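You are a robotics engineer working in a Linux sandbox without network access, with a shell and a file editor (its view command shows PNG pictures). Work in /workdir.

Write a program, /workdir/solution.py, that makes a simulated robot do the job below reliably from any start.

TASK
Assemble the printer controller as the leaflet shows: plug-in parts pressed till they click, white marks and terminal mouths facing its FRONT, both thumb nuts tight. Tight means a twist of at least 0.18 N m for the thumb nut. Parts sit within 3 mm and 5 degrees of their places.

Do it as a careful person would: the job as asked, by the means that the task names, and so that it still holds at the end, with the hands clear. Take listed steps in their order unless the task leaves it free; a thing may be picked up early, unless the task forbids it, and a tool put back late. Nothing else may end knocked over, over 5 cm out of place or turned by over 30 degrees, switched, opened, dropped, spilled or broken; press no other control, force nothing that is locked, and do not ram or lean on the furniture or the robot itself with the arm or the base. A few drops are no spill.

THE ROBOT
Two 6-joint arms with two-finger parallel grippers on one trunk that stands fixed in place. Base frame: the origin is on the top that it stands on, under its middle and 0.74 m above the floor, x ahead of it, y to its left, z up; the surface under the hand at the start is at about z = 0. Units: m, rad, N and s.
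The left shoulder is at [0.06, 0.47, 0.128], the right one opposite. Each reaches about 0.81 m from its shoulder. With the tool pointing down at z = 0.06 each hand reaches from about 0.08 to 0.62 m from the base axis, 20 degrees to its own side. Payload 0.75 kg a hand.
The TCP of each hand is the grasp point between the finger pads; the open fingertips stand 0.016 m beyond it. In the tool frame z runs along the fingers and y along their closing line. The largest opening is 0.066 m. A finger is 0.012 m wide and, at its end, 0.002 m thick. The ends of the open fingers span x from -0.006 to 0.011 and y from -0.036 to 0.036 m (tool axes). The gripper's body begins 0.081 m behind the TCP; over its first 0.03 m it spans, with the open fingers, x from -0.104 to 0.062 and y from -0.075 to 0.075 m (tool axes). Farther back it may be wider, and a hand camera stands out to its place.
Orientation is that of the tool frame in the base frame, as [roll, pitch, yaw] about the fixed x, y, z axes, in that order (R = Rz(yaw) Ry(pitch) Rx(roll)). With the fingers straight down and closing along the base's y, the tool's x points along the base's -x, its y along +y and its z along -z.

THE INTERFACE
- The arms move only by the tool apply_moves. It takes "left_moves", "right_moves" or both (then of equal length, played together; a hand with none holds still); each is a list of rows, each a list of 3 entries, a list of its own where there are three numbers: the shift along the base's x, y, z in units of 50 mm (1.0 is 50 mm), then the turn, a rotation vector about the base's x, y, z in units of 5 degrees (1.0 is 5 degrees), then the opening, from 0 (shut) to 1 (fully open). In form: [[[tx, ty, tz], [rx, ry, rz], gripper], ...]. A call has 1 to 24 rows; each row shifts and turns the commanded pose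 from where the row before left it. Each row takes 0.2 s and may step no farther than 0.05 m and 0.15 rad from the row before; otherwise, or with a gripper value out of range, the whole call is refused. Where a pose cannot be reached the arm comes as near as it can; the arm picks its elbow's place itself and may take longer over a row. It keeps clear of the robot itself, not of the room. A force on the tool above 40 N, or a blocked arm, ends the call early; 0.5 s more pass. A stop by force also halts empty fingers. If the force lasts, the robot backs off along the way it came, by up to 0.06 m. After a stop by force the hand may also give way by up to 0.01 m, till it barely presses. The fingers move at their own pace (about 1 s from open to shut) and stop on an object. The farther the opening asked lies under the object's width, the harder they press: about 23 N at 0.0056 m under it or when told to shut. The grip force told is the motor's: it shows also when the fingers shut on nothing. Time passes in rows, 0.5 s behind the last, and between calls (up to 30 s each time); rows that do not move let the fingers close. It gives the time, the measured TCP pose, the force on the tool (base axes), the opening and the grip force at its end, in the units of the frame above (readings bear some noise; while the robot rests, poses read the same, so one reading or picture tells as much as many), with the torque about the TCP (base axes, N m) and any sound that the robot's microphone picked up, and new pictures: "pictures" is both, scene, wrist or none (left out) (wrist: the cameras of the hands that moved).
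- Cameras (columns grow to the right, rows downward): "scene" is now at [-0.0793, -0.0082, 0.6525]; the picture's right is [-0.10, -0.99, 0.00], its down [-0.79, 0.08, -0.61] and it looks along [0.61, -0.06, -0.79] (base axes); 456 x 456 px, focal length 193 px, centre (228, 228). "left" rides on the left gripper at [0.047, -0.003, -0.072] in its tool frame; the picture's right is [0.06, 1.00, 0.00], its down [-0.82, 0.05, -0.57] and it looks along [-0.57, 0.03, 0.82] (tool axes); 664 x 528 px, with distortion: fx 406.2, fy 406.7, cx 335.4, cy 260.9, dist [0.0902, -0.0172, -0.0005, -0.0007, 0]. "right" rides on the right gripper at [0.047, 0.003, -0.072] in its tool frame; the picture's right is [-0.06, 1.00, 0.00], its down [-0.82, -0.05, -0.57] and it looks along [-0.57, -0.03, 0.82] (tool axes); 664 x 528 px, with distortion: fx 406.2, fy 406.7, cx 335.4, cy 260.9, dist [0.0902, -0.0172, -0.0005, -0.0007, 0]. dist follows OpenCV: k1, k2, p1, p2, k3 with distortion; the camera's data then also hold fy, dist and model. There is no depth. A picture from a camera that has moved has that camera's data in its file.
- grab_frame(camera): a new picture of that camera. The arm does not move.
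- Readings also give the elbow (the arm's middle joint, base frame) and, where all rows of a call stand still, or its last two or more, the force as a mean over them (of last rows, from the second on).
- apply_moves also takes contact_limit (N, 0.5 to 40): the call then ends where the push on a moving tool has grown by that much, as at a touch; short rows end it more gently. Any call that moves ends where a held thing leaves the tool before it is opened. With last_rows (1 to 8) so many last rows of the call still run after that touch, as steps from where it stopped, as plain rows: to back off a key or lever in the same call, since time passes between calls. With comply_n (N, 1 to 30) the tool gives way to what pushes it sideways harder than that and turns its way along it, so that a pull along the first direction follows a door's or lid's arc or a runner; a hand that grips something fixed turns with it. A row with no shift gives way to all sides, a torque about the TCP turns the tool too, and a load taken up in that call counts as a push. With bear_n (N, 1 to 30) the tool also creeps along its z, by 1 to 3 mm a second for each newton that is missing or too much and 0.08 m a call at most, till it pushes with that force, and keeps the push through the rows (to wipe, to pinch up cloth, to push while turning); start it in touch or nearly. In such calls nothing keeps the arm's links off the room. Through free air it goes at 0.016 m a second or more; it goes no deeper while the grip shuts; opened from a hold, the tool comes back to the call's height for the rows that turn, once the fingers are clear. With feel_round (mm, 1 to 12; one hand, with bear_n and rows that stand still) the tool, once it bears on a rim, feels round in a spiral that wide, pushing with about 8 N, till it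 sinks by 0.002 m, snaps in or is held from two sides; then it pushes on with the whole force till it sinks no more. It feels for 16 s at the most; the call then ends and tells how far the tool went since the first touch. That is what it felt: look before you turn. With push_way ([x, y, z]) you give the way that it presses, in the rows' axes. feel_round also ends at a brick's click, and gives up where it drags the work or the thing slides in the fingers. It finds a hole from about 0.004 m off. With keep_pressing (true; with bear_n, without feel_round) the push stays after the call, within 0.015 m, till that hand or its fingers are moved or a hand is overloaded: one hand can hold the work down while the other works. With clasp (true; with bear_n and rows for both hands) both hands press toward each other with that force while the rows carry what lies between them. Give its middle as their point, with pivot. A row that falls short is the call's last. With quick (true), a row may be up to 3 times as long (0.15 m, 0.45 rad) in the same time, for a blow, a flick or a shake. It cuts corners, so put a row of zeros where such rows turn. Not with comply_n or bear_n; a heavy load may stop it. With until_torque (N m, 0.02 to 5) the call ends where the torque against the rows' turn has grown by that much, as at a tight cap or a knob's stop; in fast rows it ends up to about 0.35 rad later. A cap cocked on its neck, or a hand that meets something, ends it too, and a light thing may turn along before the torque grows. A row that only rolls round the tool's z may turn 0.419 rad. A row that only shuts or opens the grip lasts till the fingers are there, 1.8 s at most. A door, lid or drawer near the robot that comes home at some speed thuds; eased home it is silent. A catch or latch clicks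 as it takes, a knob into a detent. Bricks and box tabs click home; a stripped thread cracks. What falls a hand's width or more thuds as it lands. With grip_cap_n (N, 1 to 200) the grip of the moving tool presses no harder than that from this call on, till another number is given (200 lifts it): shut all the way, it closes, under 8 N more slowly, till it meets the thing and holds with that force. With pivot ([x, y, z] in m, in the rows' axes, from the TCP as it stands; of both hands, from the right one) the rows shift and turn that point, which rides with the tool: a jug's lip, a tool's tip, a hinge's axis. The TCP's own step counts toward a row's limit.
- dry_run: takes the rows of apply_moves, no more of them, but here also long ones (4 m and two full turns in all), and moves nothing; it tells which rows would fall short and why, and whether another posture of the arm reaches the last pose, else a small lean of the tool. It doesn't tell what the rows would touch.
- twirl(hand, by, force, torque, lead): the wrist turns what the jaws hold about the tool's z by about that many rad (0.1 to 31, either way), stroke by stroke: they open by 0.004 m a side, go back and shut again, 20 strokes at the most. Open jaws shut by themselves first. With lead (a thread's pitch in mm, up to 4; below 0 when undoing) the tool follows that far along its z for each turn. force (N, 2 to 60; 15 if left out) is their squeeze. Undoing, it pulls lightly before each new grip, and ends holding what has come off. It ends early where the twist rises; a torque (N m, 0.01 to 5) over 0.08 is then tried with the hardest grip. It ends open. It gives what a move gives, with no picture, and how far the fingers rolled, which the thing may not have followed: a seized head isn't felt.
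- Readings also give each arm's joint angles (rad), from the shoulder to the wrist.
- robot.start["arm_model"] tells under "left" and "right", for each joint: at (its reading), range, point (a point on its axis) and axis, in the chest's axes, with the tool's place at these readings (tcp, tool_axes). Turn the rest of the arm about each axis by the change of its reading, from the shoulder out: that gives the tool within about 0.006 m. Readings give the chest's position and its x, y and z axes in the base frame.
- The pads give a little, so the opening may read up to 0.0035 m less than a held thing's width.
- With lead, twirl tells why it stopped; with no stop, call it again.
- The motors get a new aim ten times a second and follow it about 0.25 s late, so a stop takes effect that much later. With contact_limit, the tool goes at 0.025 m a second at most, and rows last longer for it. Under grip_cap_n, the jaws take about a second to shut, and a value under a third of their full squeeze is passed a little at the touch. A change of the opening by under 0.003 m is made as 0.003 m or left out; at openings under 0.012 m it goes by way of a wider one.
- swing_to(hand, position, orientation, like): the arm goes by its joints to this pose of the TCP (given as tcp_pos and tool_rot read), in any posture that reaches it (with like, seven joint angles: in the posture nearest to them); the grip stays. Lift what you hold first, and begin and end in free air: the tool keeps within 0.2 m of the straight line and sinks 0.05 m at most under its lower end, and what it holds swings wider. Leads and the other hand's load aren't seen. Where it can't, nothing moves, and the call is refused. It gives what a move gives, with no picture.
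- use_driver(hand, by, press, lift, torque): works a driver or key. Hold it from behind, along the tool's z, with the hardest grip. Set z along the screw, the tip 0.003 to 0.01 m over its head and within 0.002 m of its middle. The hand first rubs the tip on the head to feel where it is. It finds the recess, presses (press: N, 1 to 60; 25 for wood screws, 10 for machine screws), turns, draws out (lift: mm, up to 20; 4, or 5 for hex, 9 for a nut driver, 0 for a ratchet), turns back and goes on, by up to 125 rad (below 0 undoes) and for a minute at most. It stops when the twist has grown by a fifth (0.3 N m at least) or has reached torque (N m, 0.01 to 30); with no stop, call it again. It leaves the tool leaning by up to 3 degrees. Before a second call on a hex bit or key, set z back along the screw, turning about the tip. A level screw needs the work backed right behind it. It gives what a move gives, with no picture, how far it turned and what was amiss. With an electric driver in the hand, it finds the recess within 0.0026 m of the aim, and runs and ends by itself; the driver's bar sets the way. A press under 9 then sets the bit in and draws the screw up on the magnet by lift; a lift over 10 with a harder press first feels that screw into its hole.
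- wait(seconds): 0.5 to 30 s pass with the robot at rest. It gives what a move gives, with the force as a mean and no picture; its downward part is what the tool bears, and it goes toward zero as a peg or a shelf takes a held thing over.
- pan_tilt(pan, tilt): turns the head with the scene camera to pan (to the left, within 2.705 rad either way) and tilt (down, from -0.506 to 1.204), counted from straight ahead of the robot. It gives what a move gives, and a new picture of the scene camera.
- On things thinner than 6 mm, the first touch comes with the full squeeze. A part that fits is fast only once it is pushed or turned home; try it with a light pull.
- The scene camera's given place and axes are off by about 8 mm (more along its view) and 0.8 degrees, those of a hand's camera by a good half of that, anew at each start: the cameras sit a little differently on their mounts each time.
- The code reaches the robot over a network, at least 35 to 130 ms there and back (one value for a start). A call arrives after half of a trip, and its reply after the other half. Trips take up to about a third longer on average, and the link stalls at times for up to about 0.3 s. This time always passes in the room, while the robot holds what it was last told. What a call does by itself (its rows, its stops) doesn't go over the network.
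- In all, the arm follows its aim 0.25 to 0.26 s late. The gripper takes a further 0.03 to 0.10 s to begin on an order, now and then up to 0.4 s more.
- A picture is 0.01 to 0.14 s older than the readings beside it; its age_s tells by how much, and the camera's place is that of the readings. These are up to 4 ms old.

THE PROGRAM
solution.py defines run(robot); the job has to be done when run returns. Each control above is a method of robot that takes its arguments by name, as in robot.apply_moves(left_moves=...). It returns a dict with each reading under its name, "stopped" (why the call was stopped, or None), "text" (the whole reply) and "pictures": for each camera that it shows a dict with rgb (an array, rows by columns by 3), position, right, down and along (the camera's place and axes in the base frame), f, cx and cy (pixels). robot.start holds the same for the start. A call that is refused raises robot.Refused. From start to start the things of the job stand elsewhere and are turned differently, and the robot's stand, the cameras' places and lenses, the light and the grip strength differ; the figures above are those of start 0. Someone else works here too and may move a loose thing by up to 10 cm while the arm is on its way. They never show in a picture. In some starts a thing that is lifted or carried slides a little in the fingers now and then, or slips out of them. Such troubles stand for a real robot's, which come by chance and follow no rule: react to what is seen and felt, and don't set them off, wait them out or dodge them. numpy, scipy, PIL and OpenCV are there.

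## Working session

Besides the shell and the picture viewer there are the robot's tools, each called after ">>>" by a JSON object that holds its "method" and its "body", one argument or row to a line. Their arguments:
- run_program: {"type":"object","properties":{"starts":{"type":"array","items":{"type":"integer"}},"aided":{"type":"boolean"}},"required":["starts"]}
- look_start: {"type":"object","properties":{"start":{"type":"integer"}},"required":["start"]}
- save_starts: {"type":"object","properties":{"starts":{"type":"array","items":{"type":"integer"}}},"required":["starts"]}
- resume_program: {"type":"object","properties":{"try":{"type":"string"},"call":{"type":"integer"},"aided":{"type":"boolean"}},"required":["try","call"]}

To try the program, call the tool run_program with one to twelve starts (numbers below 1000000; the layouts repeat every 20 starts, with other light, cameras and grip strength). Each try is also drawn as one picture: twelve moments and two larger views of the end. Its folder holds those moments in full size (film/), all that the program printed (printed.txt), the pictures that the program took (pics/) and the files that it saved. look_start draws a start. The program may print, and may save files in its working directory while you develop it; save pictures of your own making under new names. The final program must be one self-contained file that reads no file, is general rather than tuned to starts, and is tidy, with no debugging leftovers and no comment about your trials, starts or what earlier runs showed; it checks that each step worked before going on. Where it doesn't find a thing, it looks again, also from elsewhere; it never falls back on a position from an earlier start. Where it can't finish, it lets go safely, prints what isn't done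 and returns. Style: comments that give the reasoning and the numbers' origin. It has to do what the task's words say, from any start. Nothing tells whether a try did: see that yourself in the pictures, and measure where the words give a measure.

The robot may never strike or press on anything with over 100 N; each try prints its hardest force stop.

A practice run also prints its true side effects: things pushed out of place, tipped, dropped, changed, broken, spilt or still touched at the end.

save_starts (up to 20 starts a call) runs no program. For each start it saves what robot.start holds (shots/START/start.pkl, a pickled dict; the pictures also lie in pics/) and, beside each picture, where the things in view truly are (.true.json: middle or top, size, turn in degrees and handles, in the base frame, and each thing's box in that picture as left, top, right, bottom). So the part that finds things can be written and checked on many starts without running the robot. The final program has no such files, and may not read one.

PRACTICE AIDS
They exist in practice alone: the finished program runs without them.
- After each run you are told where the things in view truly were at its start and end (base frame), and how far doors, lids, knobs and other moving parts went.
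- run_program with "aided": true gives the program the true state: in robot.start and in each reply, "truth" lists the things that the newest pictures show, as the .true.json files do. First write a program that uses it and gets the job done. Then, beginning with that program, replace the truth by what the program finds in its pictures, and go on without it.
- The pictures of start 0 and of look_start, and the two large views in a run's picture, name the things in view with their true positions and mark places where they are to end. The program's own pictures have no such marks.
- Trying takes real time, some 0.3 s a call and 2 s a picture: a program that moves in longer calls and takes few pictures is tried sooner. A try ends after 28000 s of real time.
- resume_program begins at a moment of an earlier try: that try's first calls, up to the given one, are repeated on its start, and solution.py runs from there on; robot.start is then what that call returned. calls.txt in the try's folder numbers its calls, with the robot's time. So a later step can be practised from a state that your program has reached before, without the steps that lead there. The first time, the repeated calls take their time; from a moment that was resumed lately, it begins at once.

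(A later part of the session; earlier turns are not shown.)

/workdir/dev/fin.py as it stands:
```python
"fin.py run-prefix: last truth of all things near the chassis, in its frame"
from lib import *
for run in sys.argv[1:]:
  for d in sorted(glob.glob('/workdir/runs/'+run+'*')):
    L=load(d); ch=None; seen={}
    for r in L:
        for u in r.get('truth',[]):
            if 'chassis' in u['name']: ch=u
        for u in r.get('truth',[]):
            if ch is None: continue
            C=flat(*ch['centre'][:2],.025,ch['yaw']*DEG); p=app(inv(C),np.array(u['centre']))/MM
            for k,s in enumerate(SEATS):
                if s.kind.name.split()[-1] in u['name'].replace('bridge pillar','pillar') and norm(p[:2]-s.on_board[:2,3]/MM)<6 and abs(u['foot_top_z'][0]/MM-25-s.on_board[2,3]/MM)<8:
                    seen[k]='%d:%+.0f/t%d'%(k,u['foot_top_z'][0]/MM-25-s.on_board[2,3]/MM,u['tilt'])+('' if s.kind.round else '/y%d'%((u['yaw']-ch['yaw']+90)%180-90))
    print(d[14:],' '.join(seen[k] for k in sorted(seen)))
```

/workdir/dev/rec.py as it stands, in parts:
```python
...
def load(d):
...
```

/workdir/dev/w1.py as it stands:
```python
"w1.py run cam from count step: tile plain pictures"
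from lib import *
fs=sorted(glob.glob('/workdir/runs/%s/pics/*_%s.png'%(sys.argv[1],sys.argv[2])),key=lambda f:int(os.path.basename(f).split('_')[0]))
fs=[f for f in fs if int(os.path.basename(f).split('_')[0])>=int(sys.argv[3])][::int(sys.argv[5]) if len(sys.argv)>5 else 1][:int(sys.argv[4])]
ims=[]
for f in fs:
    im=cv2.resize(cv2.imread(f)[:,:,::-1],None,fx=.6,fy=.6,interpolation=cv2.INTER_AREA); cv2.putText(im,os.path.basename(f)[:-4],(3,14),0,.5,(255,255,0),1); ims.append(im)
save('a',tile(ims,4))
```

View /tmp/a.png

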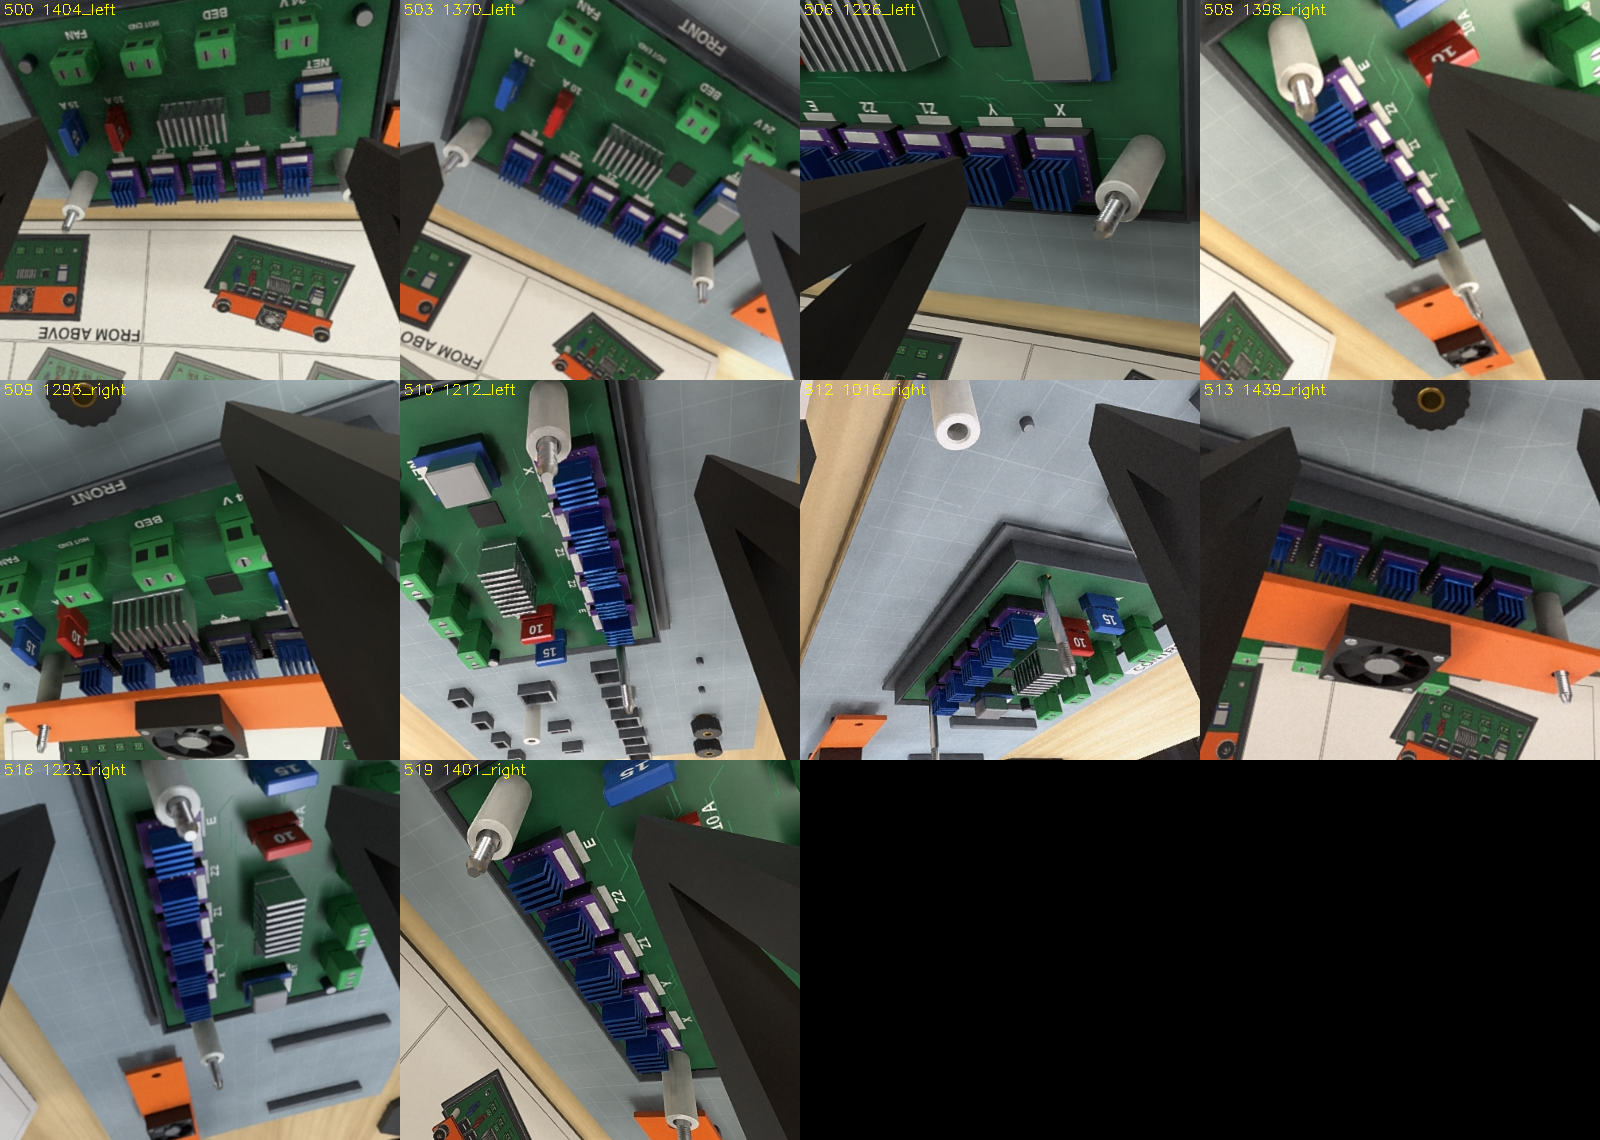

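```bash
cd /workdir/dev; ls -d ../runs/03[3-8]* | tr '\n' ' '; echo; timeout 200 python fin.py 037 038 2>&1 | cut -c1-330; grep -n "PATIENCE =" ../src/*.py
```

```text
../runs/033_start20 ../runs/034_start33 ../runs/034_start36 ../runs/034_start38 ../runs/034_start40 ../runs/034_start43 ../runs/034_start47 ../runs/034_start51 ../runs/034_start52 ../runs/034_start54 ../runs/034_start59 ../runs/035_start52 ../runs/036_start0 ../runs/037_start21 ../runs/037_start22 ../runs/037_start25 ../runs/037_start26 ../runs/037_start28 ../runs/037_start30 ../runs/037_start38 ../runs/037_start43 ../runs/037_start51 ../runs/037_start52 ../runs/038_start41 ../runs/038_start42 ../runs/038_start44 ../runs/038_start45 ../runs/038_start49 ../runs/038_start55 ../runs/038_start57 ../runs/038_start67 ../runs/038_start71 ../runs/038_start72 
037_start21 0:-2/t0/y0 1:-0/t1/y0 6:+0/t0/y1 7:-0/t1/y2 13:+0/t0 14:+0/t0 15:-0/t0/y0 16:+0/t0 17:+0/t0
037_start22 0:-2/t0/y0 1:+0/t1/y0 6:-0/t0/y1 7:-0/t0/y0 13:+0/t0 14:+0/t0 15:-0/t0/y0 16:+0/t0
037_start25 0:-2/t0/y0 1:-0/t0/y0 6:-0/t0/y0 7:-0/t0/y1 13:+0/t0 14:+0/t180 15:-0/t0/y0 16:+0/t0
037_start26 0:-2/t0/y0 1:-0/t0/y0 6:+0/t1/y1 7:+0/t1/y0 13:+0/t0 14:+0/t0 15:-0/t0/y0 16:+0/t0 17:+0/t0
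037_start28 0:-2/t0/y0 1:+0/t0/y0 6:-0/t0/y0 7:-0/t0/y0 13:+0/t0 14:+0/t0 15:-0/t0/y0 16:+0/t0 17:+0/t0
037_start30 0:-2/t0/y0 1:-0/t1/y-1 6:+0/t0/y-1 7:-0/t0/y-2 13:+0/t0 14:+0/t0 15:-0/t0/y0 16:+0/t0
037_start38 0:-2/t0/y0 1:-0/t0/y0 6:-0/t1/y2 7:-0/t0/y0 13:+0/t0 14:+0/t0 15:-0/t0/y-1 16:+0/t0
037_start43 0:-2/t0/y0 1:-0/t0/y0 6:-0/t0/y0 7:-0/t1/y0 13:+0/t0 14:+0/t0 15:-0/t0/y0 16:+0/t0 17:+0/t0
037_start51 0:-2/t0/y0 1:-0/t0/y-1 6:-0/t0/y-2 7:-0/t1/y0 13:+0/t0 14:+0/t0 15:-0/t0/y0 16:+0/t0
037_start52 0:-2/t0/y0 1:-0/t1/y0 6:-0/t0/y1 7:-0/t0/y0 13:+0/t0 14:+0/t0 15:-0/t0/y0
038_start41 0:-2/t0/y0 1:-0/t0/y0 2:-0/t0/y0 3:-0/t1/y-1 4:-0/t0/y0 5:-0/t0/y0 6:-0/t0/y-1 7:-0/t0/y-2 8:-0/t1/y0 9:+0/t0/y-1 10:+0/t0/y0 11:+0/t0/y0 12:+0/t0/y0 13:+0/t0 14:+0/t0 15:-0/t0/y0 16:+0/t0
038_start42 0:-2/t0/y0 1:+0/t0/y-1 2:-0/t0/y-1 3:-0/t0/y-1 4:-0/t0/y0 5:-0/t0/y-1 6:-0/t0/y1 7:-0/t0/y0 8:-0/t0/y-1 9:+0/t0/y0 10:+0/t0/y0 11:+0/t0/y-1 12:+0/t0/y0 13:+0/t0 14:+0/t0 15:-0/t0/y-1 16:+0/t0 17:+0/t0
038_start44 0:-2/t0/y0 1:-0/t0/y0 2:-0/t0/y-1 3:-0/t0/y-1 4:-0/t0/y0 5:-0/t0/y-1 6:-0/t2/y0 7:-0/t0/y0 8:-0/t1/y0 9:+0/t0/y0 10:+0/t0/y0 11:+0/t0/y0 12:+0/t0/y0 13:+0/t0 14:+0/t0 15:-0/t0/y0 16:+0/t0 17:+0/t0
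038_start45 0:-2/t0/y0 1:-0/t0/y1 2:-0/t1/y-1 3:-0/t0/y0 4:-0/t0/y0 5:-0/t1/y0 6:-0/t1/y0 7:-0/t0/y0 8:-0/t2/y1 9:+0/t0/y0 10:+0/t0/y0 11:+0/t0/y0 12:+0/t0/y0 13:+0/t0 14:+0/t180 15:-0/t0/y0 16:+0/t0 17:+0/t0
038_start49 0:-2/t0/y0 1:-0/t0/y0 2:-0/t0/y0 3:-0/t1/y-1 4:-0/t0/y0 5:-0/t0/y0 6:-0/t0/y0 7:-0/t0/y0 8:-0/t2/y0 9:+0/t0/y0 10:+0/t0/y0 11:+0/t0/y0 12:+0/t0/y0 13:+0/t0 14:+0/t0 15:-0/t0/y0 16:+0/t0
038_start55 0:-2/t0/y0 1:-0/t0/y0 2:-0/t0/y0 3:-0/t0/y-1 4:-0/t2/y-1 5:-0/t1/y0 6:-0/t1/y0 7:-0/t0/y1 8:-0/t0/y-1 9:+0/t0/y0 10:+0/t0/y0 11:+0/t0/y0 12:+0/t0/y0 13:+0/t0 14:+0/t0 15:-0/t0/y0
038_start57 0:-2/t0/y0 1:-0/t0/y1 2:-0/t0/y0 3:-0/t0/y0 4:-0/t0/y2 5:-0/t0/y0 6:+0/t0/y1 7:-0/t0/y0 8:-0/t1/y0 9:+0/t0/y0 10:+0/t0/y0 11:+0/t0/y0 12:+0/t0/y0 13:+0/t0 14:+0/t0 15:-0/t0/y0 16:+0/t0 17:+0/t0
038_start67 0:-2/t0/y0 1:-0/t0/y0 2:-0/t0/y0 3:-0/t0/y0 4:-0/t1/y0 5:-0/t0/y-1 6:-0/t0/y0 7:-0/t0/y-1 8:-0/t0/y0 9:+0/t0/y0 10:+0/t0/y0 11:+0/t0/y0 12:+0/t0/y0 13:+0/t0 14:+0/t0 15:-0/t0/y0 16:+0/t0
038_start71 0:-2/t0/y0 1:-0/t0/y0 2:-0/t0/y-1 3:-0/t1/y-1 4:-0/t0/y0 5:-0/t0/y0 6:-0/t0/y1 7:-0/t0/y1 8:-0/t3/y0 9:+0/t0/y0 10:+0/t0/y0 11:+0/t0/y0 12:+0/t0/y0 13:+0/t0 14:+0/t0 15:-0/t0/y0 16:+0/t0
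038_start72 0:-2/t0/y0 1:-0/t0/y-1 2:-0/t0/y-1 3:-0/t0/y0 4:-0/t0/y-1 5:-0/t0/y-1 6:+0/t0/y0 7:-0/t1/y0 8:-0/t0/y0 9:+0/t0/y0 10:+0/t0/y0 11:+0/t0/y0 12:+0/t0/y0 13:+0/t0 14:+0/t0 15:-0/t0/y0
../src/m_job.py:25:PATIENCE = 2700     # s for one seat: enough for three searches of the whole table
```

View /workdir/runs/049_start500/film.png

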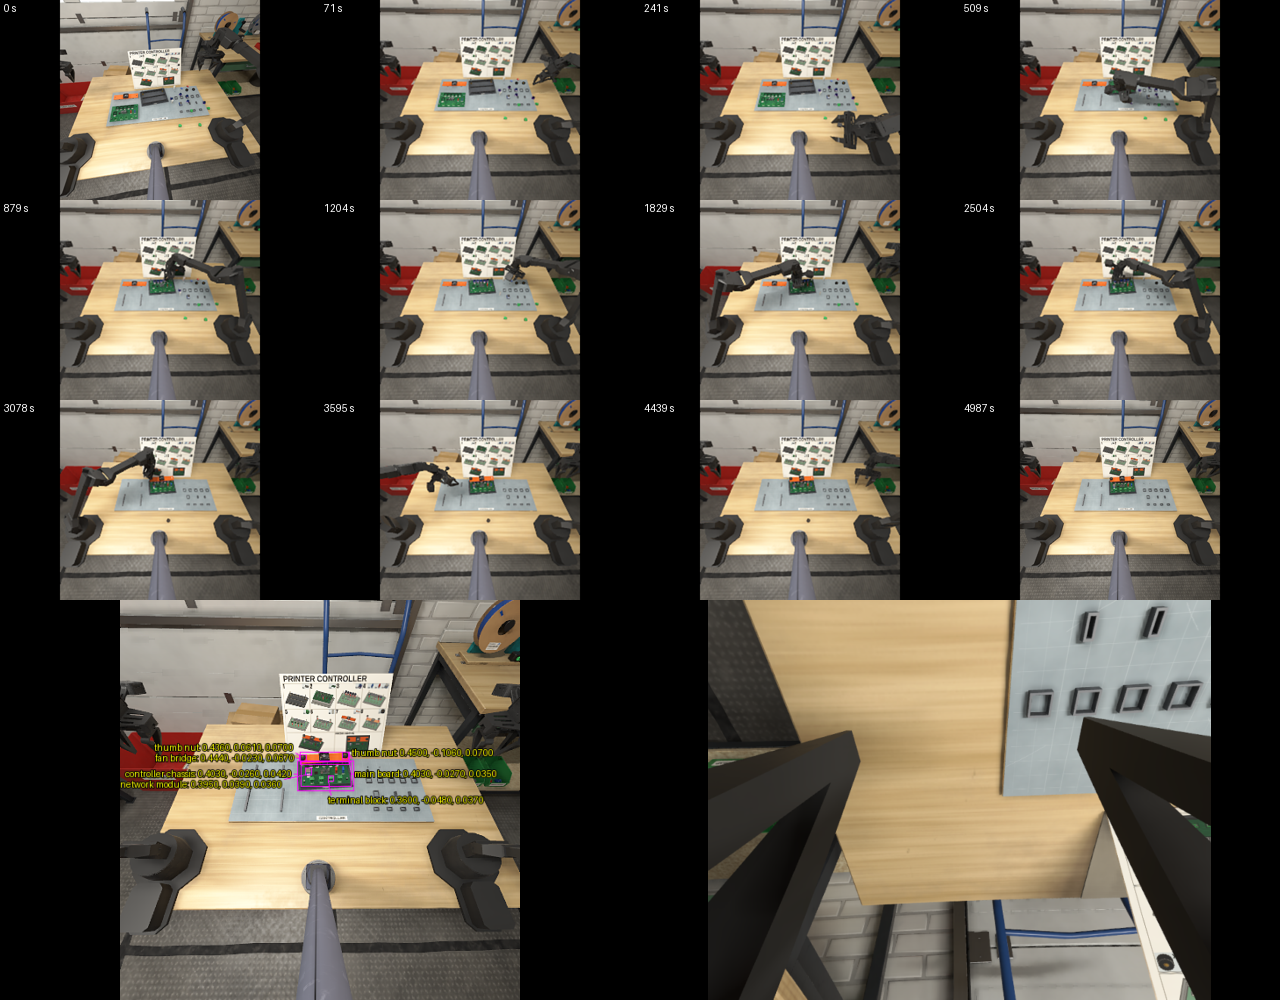

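```bash
cd /workdir/dev; cat > w4.py <<'EOF'
from lib import *
import collections
c=collections.Counter()
for d in sorted(glob.glob('/workdir/runs/038*'))[:6]:
    for r in load(d):
        for u in r.get('truth',[]):
            if 'driver' in u['name'] and .02<u['foot_top_z'][0]<.031 and u['tilt']<6:
                c[(round(u['centre'][2],4),round(u['foot_top_z'][0],4),round(u['foot_top_z'][1],4))]+=1
for k in sorted(c):
    if c[k]>5: print(k,c[k])
print(u)
EOF
timeout 100 python w4.py; awk '$2>2500 && $2<3100' ../runs/049_start500/calls.txt | sed -n '1p;$p'; python w1.py 049_start500 right 1420 24 1; grep -n "def save" -A3 lib.py
```

```text
(0.036, 0.026, 0.047) 93
(0.037, 0.026, 0.047) 26213
(0.037, 0.026, 0.048) 6457
(0.037, 0.026, 0.049) 1256
(0.037, 0.027, 0.048) 353
(0.038, 0.027, 0.048) 879
(0.038, 0.027, 0.049) 15
(0.039, 0.028, 0.05) 15
{'name': 'terminal block', 'centre': [0.304, 0.034, 0.037], 'size': [0.018, 0.013, 0.022], 'yaw': -90.0, 'tilt': 0, 'foot_top_z': [0.026, 0.048]}
1245 2501.2 s apply_moves
1564 3099.6 s apply_moves
6:def save(n,im): cv2.imwrite('/workdir/pics/'+n+'.png',np.ascontiguousarray(im[:,:,::-1]))
7-def tile(ims,n):
8-    h=max(i.shape[0] for i in ims); w=max(i.shape[1] for i in ims)
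9-    ims=[np.pad(i,((0,h-i.shape[0]),(0,w-i.shape[1]),(0,0))) for i in ims]; ims+=[np.zeros_like(ims[0])]*(-len(ims)%n)
```

View /workdir/pics/a.png

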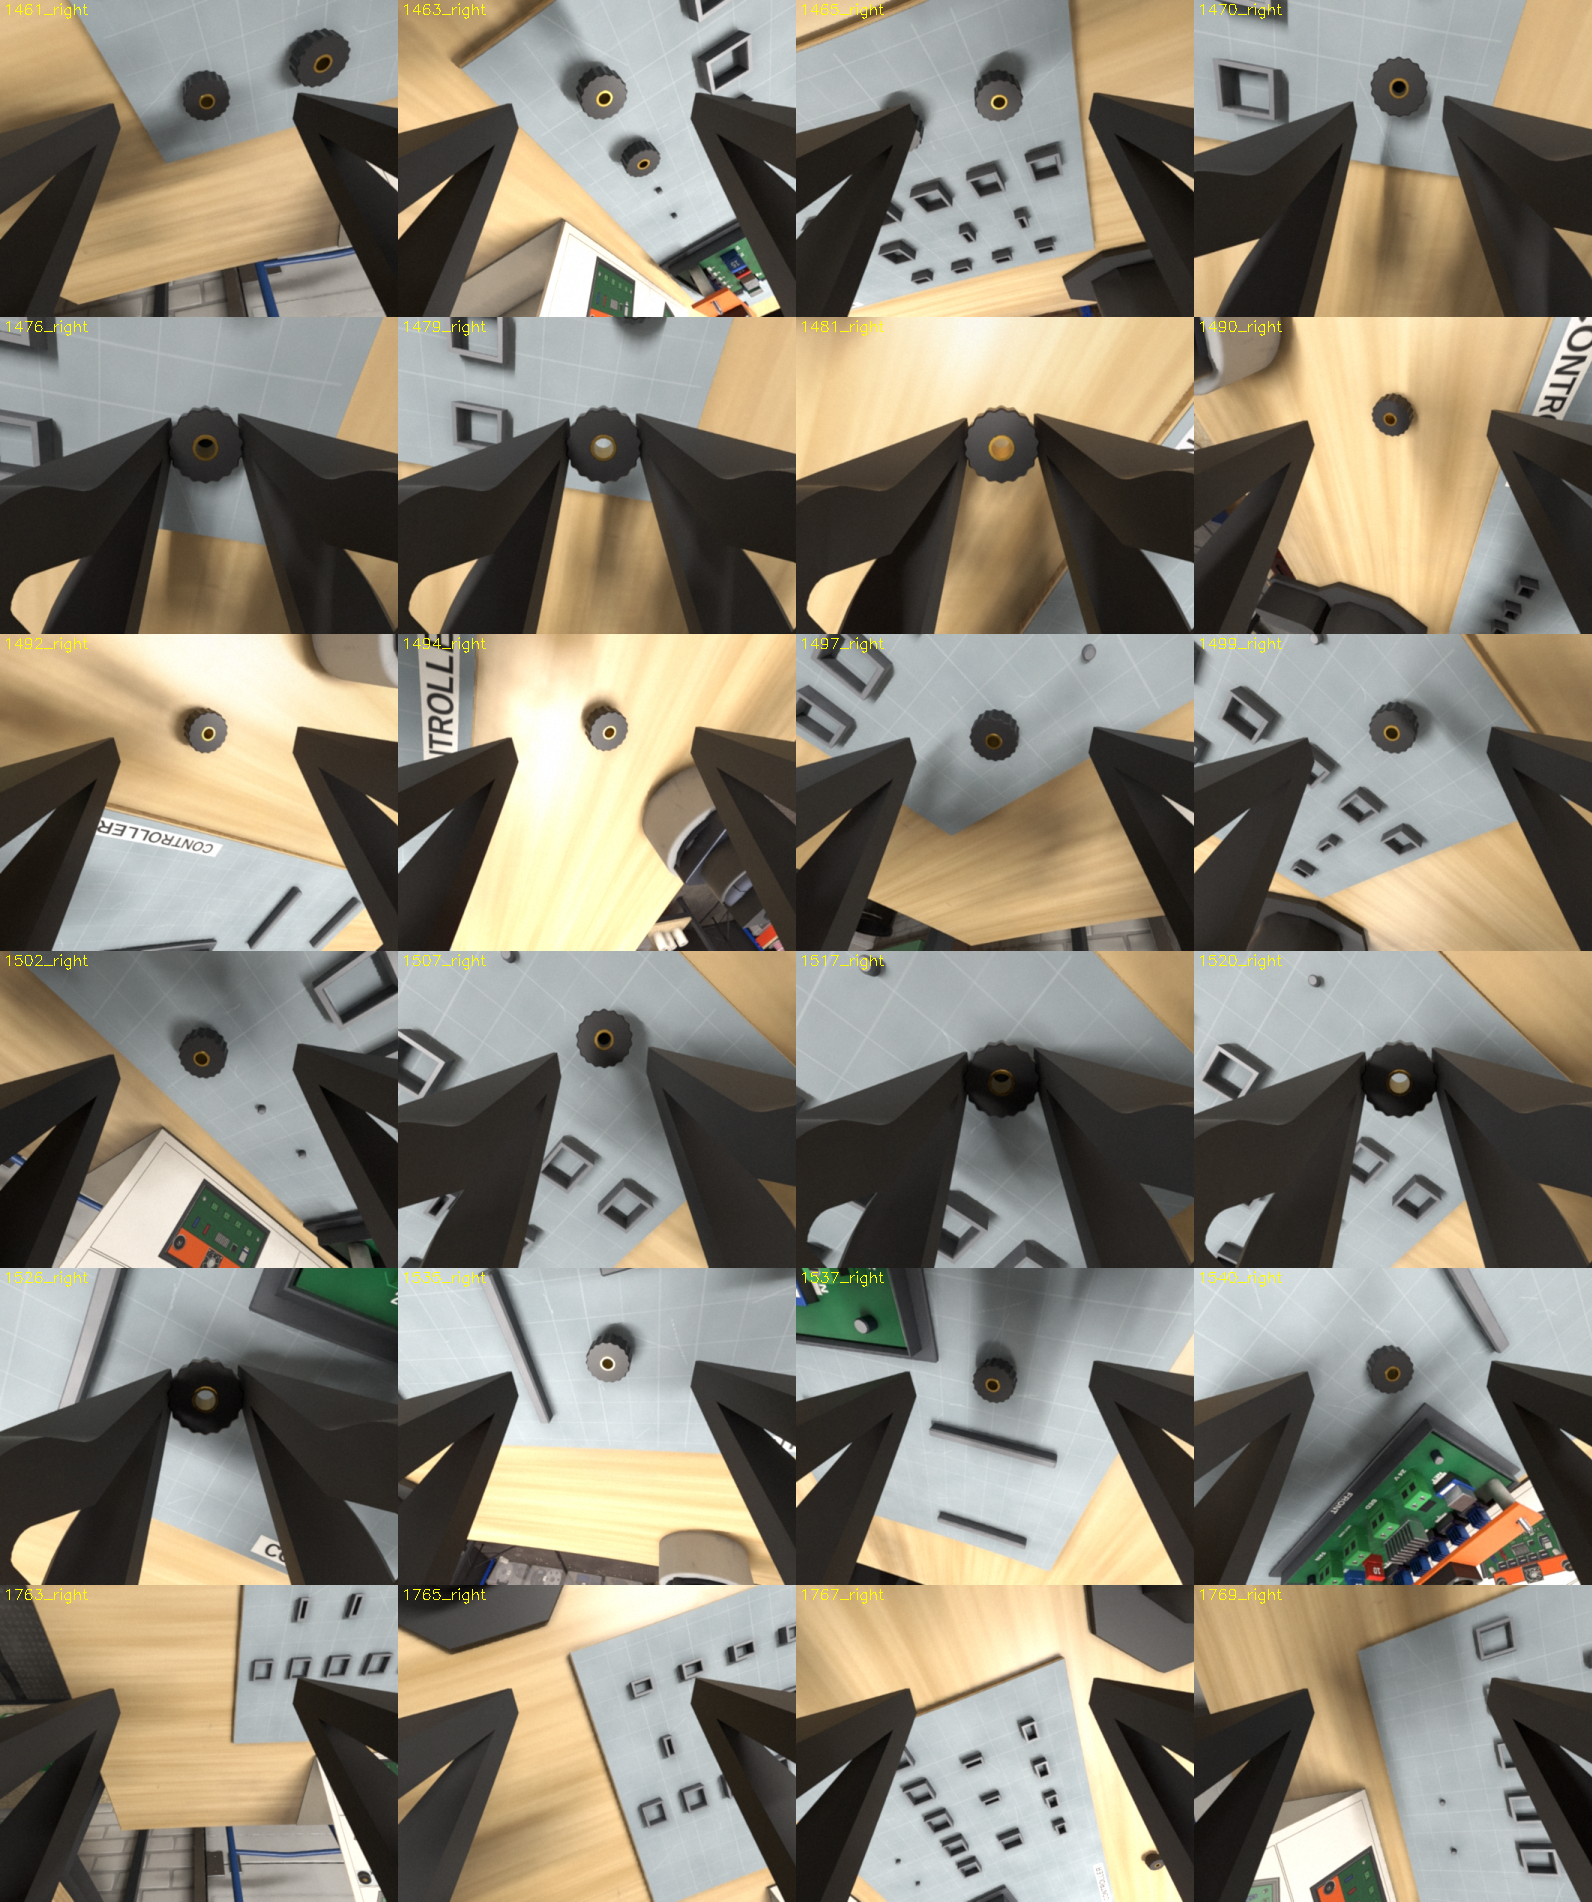

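```bash
cd /workdir/dev; cat > w4.py <<'EOF'
from lib import *
import collections
for d in sorted(glob.glob('/workdir/runs/038*')):
    L=load(d); c=collections.defaultdict(list); snaps=[]
    for i,r in enumerate(L):
        t=r.get('text','') or ''
        if isinstance(t,str) and any(l.startswith('heard') and ('snap' in l or 'click' in l) for l in t.splitlines()): snaps.append(i)
        for u in r.get('truth',[]):
            if 'driver' in u['name'] and .02<u['foot_top_z'][0]<.031 and u['tilt']<6 and u['centre'][2]==.038:
                c[round(u['centre'][1]/.009)].append(i)
    print(d[-10:],len(L),{k:(v[0],v[-1],len(v)) for k,v in c.items()},'snaps',snaps)
EOF
timeout 100 python w4.py | cut -c1-420
```

```text
38_start41 1680 {-3: (957, 957, 1), 0: (957, 957, 1), -6: (957, 957, 1)} snaps [208, 259, 307, 353, 437, 566, 668, 720, 845, 955, 1060, 1132]
38_start42 1715 {8: (228, 1706, 863), 2: (361, 972, 3), 5: (402, 402, 1), -1: (402, 1048, 3), -4: (972, 1048, 2), 9: (1530, 1531, 2)} snaps [228, 307, 359, 400, 471, 578, 681, 760, 891, 970, 1046, 1149]
38_start44 1778 {10: (178, 281, 2), -23: (258, 258, 1)} snaps [178, 223, 285, 341, 384, 700, 773, 820, 936, 1025, 1108, 1175]
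38_start45 1647 {3: (394, 682, 3), 6: (659, 659, 1), -3: (660, 664, 5)} snaps [238, 303, 349, 392, 475, 554, 620, 680, 792, 871, 998, 1079]
38_start49 1845 {0: (665, 853, 2)} snaps [194, 240, 296, 356, 424, 499, 615, 669, 777, 851, 969, 1042]
38_start55 1669 {2: (175, 175, 1), 12: (320, 320, 1), 9: (320, 320, 1), 6: (921, 921, 1), 3: (1011, 1011, 1), 0: (1011, 1098, 2)} snaps [235, 318, 370, 410, 454, 569, 679, 734, 841, 919, 1009, 1096]
38_start57 1644 {6: (260, 260, 1), -3: (762, 762, 1), 0: (762, 843, 2), 3: (762, 843, 2)} snaps [222, 275, 325, 382, 428, 514, 597, 645, 760, 841, 945, 1046]
38_start67 1990 {6: (290, 876, 3), 3: (290, 876, 3), -27: (316, 316, 1), -3: (381, 1684, 9), 0: (381, 381, 1), -6: (708, 1251, 3), -2: (1032, 1032, 1)} snaps [235, 290, 338, 379, 503, 646, 706, 790, 1030, 1139, 1249, 1398]
38_start71 1705 {0: (495, 495, 1), -3: (495, 495, 1), -6: (495, 495, 1)} snaps [186, 237, 281, 358, 493, 604, 669, 722, 803, 939, 1039, 1139]
38_start72 1540 {} snaps [204, 255, 300, 336, 379, 432, 500, 554, 655, 739, 862, 983]
```

```bash
cd /workdir/dev; cat fr2.py; sed -n 112,330p ../src/i_parts.py
```

```text
from lib import *
import lib, json
def picture(f):
    p=json.load(open(f[:-3]+'json')); p['rgb']=np.ascontiguousarray(cv2.imread(f)[:,:,::-1]); return p
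class Stub:
    class Refused(Exception): pass
class Replay(Job):
    "a final-build run: calibration from its pictures"
    def __init__(s,run):
        r=Stub(); r.start=pickle.load(open('/workdir/shots/%s/start.pkl'%run.split('start')[1],'rb')); Job.__init__(s,r); s.run=run
        s.files={int(os.path.basename(f).split('_')[0]):f for f in glob.glob('/workdir/runs/%s/pics/*t.png'%run)}; s.pics=sorted(k for k in s.files if k)
    def shot(s,n,width=.066):
        f=s.files[n]; p=picture(f); a=s.arms['left' if 'left' in f else 'right']
        sh=Shot(a,p,ik(a.side,camT(p)@inv(a.given_mount)),width); sh.n=n; return sh
    def park(s,a): pass
    def of(s,side): return [n for n in s.pics if side in s.files[n]]
    def varied_shots(s,arm,t,c): return [s.shot(n) for n in s.of(arm.side)[:8]]
    def look_over(s):
        for f in sorted(glob.glob('/workdir/runs/%s/pics/*scene.png'%s.run))[2::2]:
            found=overview(picture(f))
            if found:
                view,s.places=found; s.leaflet=find_leaflet(view,s.places['kit']).T; s.rough=dict(s.places); return
    def go(s):
        got=[]; lib.trace=lambda kind,**kw: got.append(kw) if kind=='calibrated' else None
        s.look_over(); s.shots=s.calibrate(); s.c=got[0]; return s
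if __name__=='__main__':
  for d in sys.argv[1:]:
    t=time.time(); b=Replay(d).go(); c=b.c
    print(d,c['nq'],[round(norm(c['arms'][h][1]/Kinematics.SPREAD),1) for h in('left','right')],len(c['misses']),np.median(c['misses']).round(1),round(time.time()-t))
    for h in b.arms: print('  ',(b.arms[h].errors/Kinematics.SPREAD).round(1))
    print('  ',' '.join('%s%s:%.0f'%(a[0],n[:2],m) for (a,n),m in zip(c['names'],c['misses'])))
    print('  ',{n:(((inv(b.places['kit'])@T)[:2,3]/MM).round(1).tolist(),round(yaw_of(inv(b.places['kit'])@T)/DEG,1)) for n,T in b.places.items() if n!='kit'},flush=True)
def cached(d):
    b=Replay(d); A,b.places,b.rough,b.leaflet=pickle.load(open('/tmp/c%s.pkl'%d,'rb'))
    for h,(e,w) in A.items(): b.arms[h].set_errors(e); b.arms[h].white=w
    return b
    def convincing(self):
        """Weak colours will do where the edges fit very well: the module shows only a thin blue rim."""
        return self.worth > .2 and self.agreed > .48 or self.worth > .07 and self.agreed > .65

    @property
    def tilt(self):
        return angle((self.T @ self.kind.alike)[:, :3, 2], Z).min()


class Evidence:
    """For each pixel of a picture (at half size), what it says for or against each material being there."""
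    # Grey and dark are also the colours of the kit board and its shadows, so they prove less.
    FOR = np.float32([0, 1, 1, 1, 1, .5, .6, .8, .15, 0])
    AGAINST = np.float32([0, .7, .7, .7, .7, .3, .7, .5, .7, 0])

    def __init__(self, shot, things):
        self.shot, self.eye = shot, shot.T[:3, 3]
        small = cv2.resize(shot.rgb, None, fx=.5, fy=.5, interpolation=cv2.INTER_AREA)
        fits = likeness(small / shot.white)
        fits[..., WHITE] = self.paleness(small)
        # Bare metal mirrors what is round it, so it is only roughly grey.
        fits[..., GREY] = ramp(norm(tint_of(small / shot.white)[1]), .17, .11)
        self.greenness = np.float16(small @ [-.5, 1, -.5])
        self.gain = np.float16(fits * self.FOR - (1 - fits) * self.AGAINST) * shot.free[::2, ::2, None]
        unexplained = self.gain.copy()
        for pieces, T in things:
            if pieces is BOARD or pieces is BRIDGE:     # their plates hide what was listed before them
                plate = cv2.erode(shot.cover(pieces[:1], inv(shot.T) @ T, 0), np.ones((9, 9)))[::2, ::2] > 0
                self.gain[plate] = unexplained[plate]
            self.explain(pieces, T)

    def paleness(self, small):
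        """White plastic in the shade is no brighter than the kit board, but a trace less blue."""
        light, tint = tint_of(cv2.medianBlur(small, 3) / self.shot.white)
        warmth = np.float32(tint @ [16, -22])       # 0 for the kit board, 1 for white, 5 for the table
        bare = (norm(tint) < .03) & (light > .5)

        def behind(values, usual):
            levels = np.uint8(np.clip(np.where(bare, values - usual, 0) * 100 + 128, 0, 255))[::2, ::2].copy()
            return cv2.resize((cv2.medianBlur(levels, 25) - 128.) / 100, values.shape[::-1]) + usual

        usual_warmth, usual_light = (np.median(warmth[bare]), np.median(light[bare])) if bare.mean() > .1 else (0, 1)
        sign = ramp(warmth - behind(warmth, usual_warmth), .2, .55) + ramp(light / behind(light, usual_light), 1.1, 1.3)
        return np.minimum(sign, 1) * ramp(light, .4, .6) * ramp(norm(tint - [.022, -.03]), .06, .035)

    def explain(self, pieces, T):
        """Pixels that a known thing accounts for speak for nothing else of its colours."""
        M = inv(self.shot.T) @ T
        if pieces is BOARD:
            # A terminal block that has fallen on the board is of a far stronger green.
            plate, pieces = self.shot.cover(pieces[:1], M)[::2, ::2] > 0, pieces[1:]
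            if plate.any():
                keep = ramp(self.greenness[plate] / max(np.median(self.greenness[plate]), 10), 1.4, 1.8)
                self.gain[plate, GREEN] = np.minimum(self.gain[plate, GREEN], keep)
                self.gain[plate, DARK] = np.minimum(self.gain[plate, DARK], .6 - self.greenness[plate] / 20)
        colours = {piece[2] for piece in pieces}
        groups = [(pieces[pieces is BRIDGE:], range(HIDDEN) if pieces is LEAFLET else (DARK, WHITE, GREY, BRASS))] + [
            ([piece for piece in pieces if piece[2] in alike], alike)
            for alike in ((BLUE, PURPLE), (GREEN,), (RED,)) if colours.intersection(alike)]
        for group, materials in groups:
            covered = self.shot.cover(group, M, 8 if pieces is LEAFLET else 3)[::2, ::2] > 0
            for material in materials:
                self.gain[covered, material] = np.minimum(self.gain[covered, material], 0)

    def merit(self, kind, R, middles):
        """The evidence (mm2) for a part in each of these orientations and places."""
        if len(R) > 2000:
            return np.concatenate([self.merit(kind, R[k:k + 1000], middles[k:k + 1000]) for k in range(0, len(R), 1000)])
        spots, materials, area = kind.looks
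        side = (np.einsum("ni,nij->nj", self.eye - middles, R) @ kind.SIDES.T).argmax(1)
        back = inv(self.shot.T)
        P = spots[side] @ np.float32(back[:3, :3] @ R).swapaxes(1, 2) + np.float32(app(back, middles))[:, None]
        u, v = (np.clip(P[..., k] / P[..., 2] * np.float32(self.shot.f[k] / 2) + np.float32(self.shot.c[k] / 2 + .25),
                        0, self.gain.shape[1 - k] - 1).astype(np.int32) for k in (0, 1))
        return self.gain[v, u, materials[side]].sum(1, dtype=np.float32) * area[side]

    def sees(self, point, radius=.012):
        """The share of a ball round this point that shows."""
        P = app(inv(self.shot.T), point) + radius * np.array([[0, 0, 0], X, -X, Y, -Y])
        return self.shot.shows(P).mean()


def best_evidence(evidence, point):
    """The nearest pictures that show this point, if possible from different sides."""
    shown = [(e.sees(point) ** 2 / norm(e.eye - point), e) for e in evidence]
    shown, chosen = [[worth, e] for worth, e in shown if worth > 1.2], []
    while shown and len(chosen) < (6 if len(evidence) <= 6 else 4):
        shown.sort(key=lambda entry: entry[0])
        chosen.append(shown.pop()[1])
        for entry in shown:
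            entry[0] *= .6 + .4 * ramp(angle(entry[1].eye - point, chosen[-1].eye - point), 0, .4)
    return chosen


def sites(evidence, points, materials, radius=.007):
    """How strongly the pictures agree on a patch of these materials round each point.

    A part's patch ends close by, so what its wider surroundings have of them counts against it.
    """
    total, seen, least = np.zeros(len(points)), np.zeros(len(points)), np.ones(len(points))
    for e in evidence:
        P = app(inv(e.shot.T), points)
        shown = np.flatnonzero(e.shot.shows(P) & (P[:, 2] < .4))
        if len(shown):
            size = int(radius * e.shot.f[0] / np.median(P[shown, 2])) | 1
            patch = np.float32(np.maximum(e.gain[..., materials].max(-1), 0)) / e.FOR[materials[0]]
            u, v = (e.shot.project(P[shown]) / 2).astype(int).T
            near, wide = (cv2.blur(patch, (k * size, k * size))[v, u] for k in (1, 5))
            strength = np.maximum(near - 2 * np.maximum(wide - .2, 0), 0)
            total[shown] += strength
            seen[shown] += 1
            least[shown] = np.minimum(least[shown], strength)
    return (total + least * (seen > 0)) / (seen + 2)


def mouths_ahead(T, shots):
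    """Whether a terminal block's mouths are on the side where T has them: 1 if surely, -1 if surely not.

    Even at a slant of 10 degrees they are 30 % darker than the wall round them; a plain back is even within 6 %.
    """
    total = 0
    for shot in shots:
        eye = unit(app(inv(T), shot.T[:3, 3]) - TERMINAL.middle)
        front = -np.sign(eye[1])
        holes, wall = (app(inv(shot.T) @ T, grid(x, [-front * 6.35], z) * MM)
                       for x, z in (((-5, -3.4, 3.4, 5), (12.6, 13.6, 14.6)), ((-5, 0, 5), (8.6, 18.8))))
        if shot.shows(np.vstack([holes, wall])).all():
            holes, wall = shot.colours(shot.project(holes)), shot.colours(shot.project(wall))
            darker = 1 - np.median(holes[:, 1]) / max(np.median(wall[:, 1]), .01)
            total += front * (2 * ramp(darker, .04, .3) - 1) * ramp(abs(eye[1]), .12, .22) * likeness(wall)[:, GREEN].mean()
    return np.clip(total, -1, 1)


def search(kind, evidence, point, floor):
    """The pose of a part of this kind near the point that the pictures support best.

    Many poses are scored by their colours, the best are improved by random steps,
    and the edges are fitted last. This is done once with the part resting on one
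    of its faces, as most do, and once with it tilted at will.
    """
    rng = np.random.default_rng(0)

    def lowest(R):
        return (R[:, 2] @ (kind.hull - kind.middle).T).min(1)

    def merit(R, middles):
        # A part neither sinks into the floor nor hovers above what stands round it.
        above = (middles[:, 2] + lowest(R) - floor[0]) / MM
        wrong = np.maximum(-1 - above, 0) + np.maximum(above - (floor[1] - floor[0]) / MM - 1, 0)
        return np.mean([e.merit(kind, R, middles) for e in evidence], 0) - 15 * wrong

    def climb(R, middles, axes):
        middles[:, 2] = np.clip(middles[:, 2], floor[0] - lowest(R), floor[1] - lowest(R))
        scores = merit(R, middles)
        for k, keep in enumerate((90, 60, 40, 24, 16, 12)):
            best = np.argsort(-scores)[:keep]
            size = np.r_[0, np.ones(600 // keep)][:, None] * .75 ** k
            steps = rng.normal(size=(2, keep, len(size), 3)) * size
            R = (rot(steps[0] * axes * 9 * DEG) @ R[best, None]).reshape(-1, 3, 3)
            middles = (middles[best, None] + steps[1] * 2.5 * MM).reshape(-1, 3)
            scores = merit(R, middles)
            best = scores.reshape(keep, -1).argmax(1) + np.arange(keep) * len(size)
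            R, middles, scores = R[best], middles[best], scores[best]
        poses = []
        for k in np.argsort(-scores)[:np.sum(scores >= scores.max() - .4 * abs(scores.max()))]:
            T = pose(R[k], middles[k] - R[k] @ kind.middle)
            if all(kind.apart(T, other) > 15 * DEG for other in poses):
                poses.append(T)
        return poses[:3]

    def fitted(T, resting):
        tilt = .01 if resting else .2
        fit = Fit(kind.solid, [e.shot for e in evidence], T, (5, 4, 3, 2), (.002, .002, .002, tilt, tilt, .2))
        colours = merit(fit.T[None, :3, :3], app(fit.T, kind.middle)[None])[0]
        # With two more ways to adapt, a tilted pose has to be clearly the better one.
        return Part(kind, fit.T, max(colours, 0) * (.4 + fit.agreed) * (1 if resting else .92), fit.agreed, resting)

    R = np.array([about(Z, yaw * DEG) @ rest[:3, :3] for rest, _ in kind.rests for yaw in range(0, 360, 15)])
    around = point * [1, 1, 0] + grid(*[np.arange(-.014, .015, .0035)] * 2, [0])
    level = climb(np.repeat(R, len(around), 0), np.tile(around, (len(R), 1)), Z)
    starts = np.repeat([point, app(level[0], kind.middle)], 1 + 1000 // len(kind.attitudes), 0)
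    middles = np.repeat(starts, len(kind.attitudes), 0)
    tilted = climb(np.tile(kind.attitudes, (len(starts), 1, 1)), middles + rng.normal(0, .002, middles.shape), 1)
    found = [fitted(T, True) for T in level] + [fitted(T, False) for T in tilted]
    best = max(found, key=lambda part: part.merit)
    # Little tells a part's front from its back, and a round part's ends from each other.
    twin = about(X if kind.round else Z, np.pi)
    found.append(fitted(best.T @ pose(twin, kind.middle - twin @ kind.middle), best.resting))
    for part in found if kind is TERMINAL else ():
        part.merit *= 1 + .25 * min(mouths_ahead(part.T, [e.shot for e in evidence]), 0)
    best = max(found, key=lambda part: part.merit)
    rivals = [part.merit for part in found if kind.apart(part.T, best.T) > 40 * DEG]
    best.lead = 1 - max(rivals, default=0) / max(best.merit, 1)
    return best


def floor_under(room, point):
    """The lowest and the highest that a part near this point can rest on."""
    near = room.height(point + grid(*[np.arange(-.018, .019, .002)] * 2, [0]))
    return near.min(), min(near.max(), near.min() + .035)


def find_parts(evidence, room, points, expected):
    """The parts near these points, and hints: the colour, place and best fit of what looks like one but is not sure.

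    room holds what they may rest on. The colours are gone through from the plainest
    to the faintest. Each part found explains its pixels, lest they be taken for another.
    Where one is expected, it is sought however little of its colour shows.
    """
    found, hints = [], []
    points = points[room.height(points) < HIGHEST_FLOOR]
    ground = np.min([room.height(points + step) for step in grid([-.004, 0, .004], [-.004, 0, .004], [0])], 0)
    points = np.vstack([points + (ground + z)[:, None] * Z for z in (.005, .012, .019)])
    for colour in (GREEN, RED, BLUE, DARK, WHITE):
        kinds = [kind for kind in KINDS if kind.colours[0] == colour]
        materials = sorted({m for kind in kinds for m in kind.colours})
        strength, failed = sites(evidence, points, materials), 0
        least = .04 if colour == BLUE else .1       # the module's blue rim is only 2 mm wide
        for part in expected:
```

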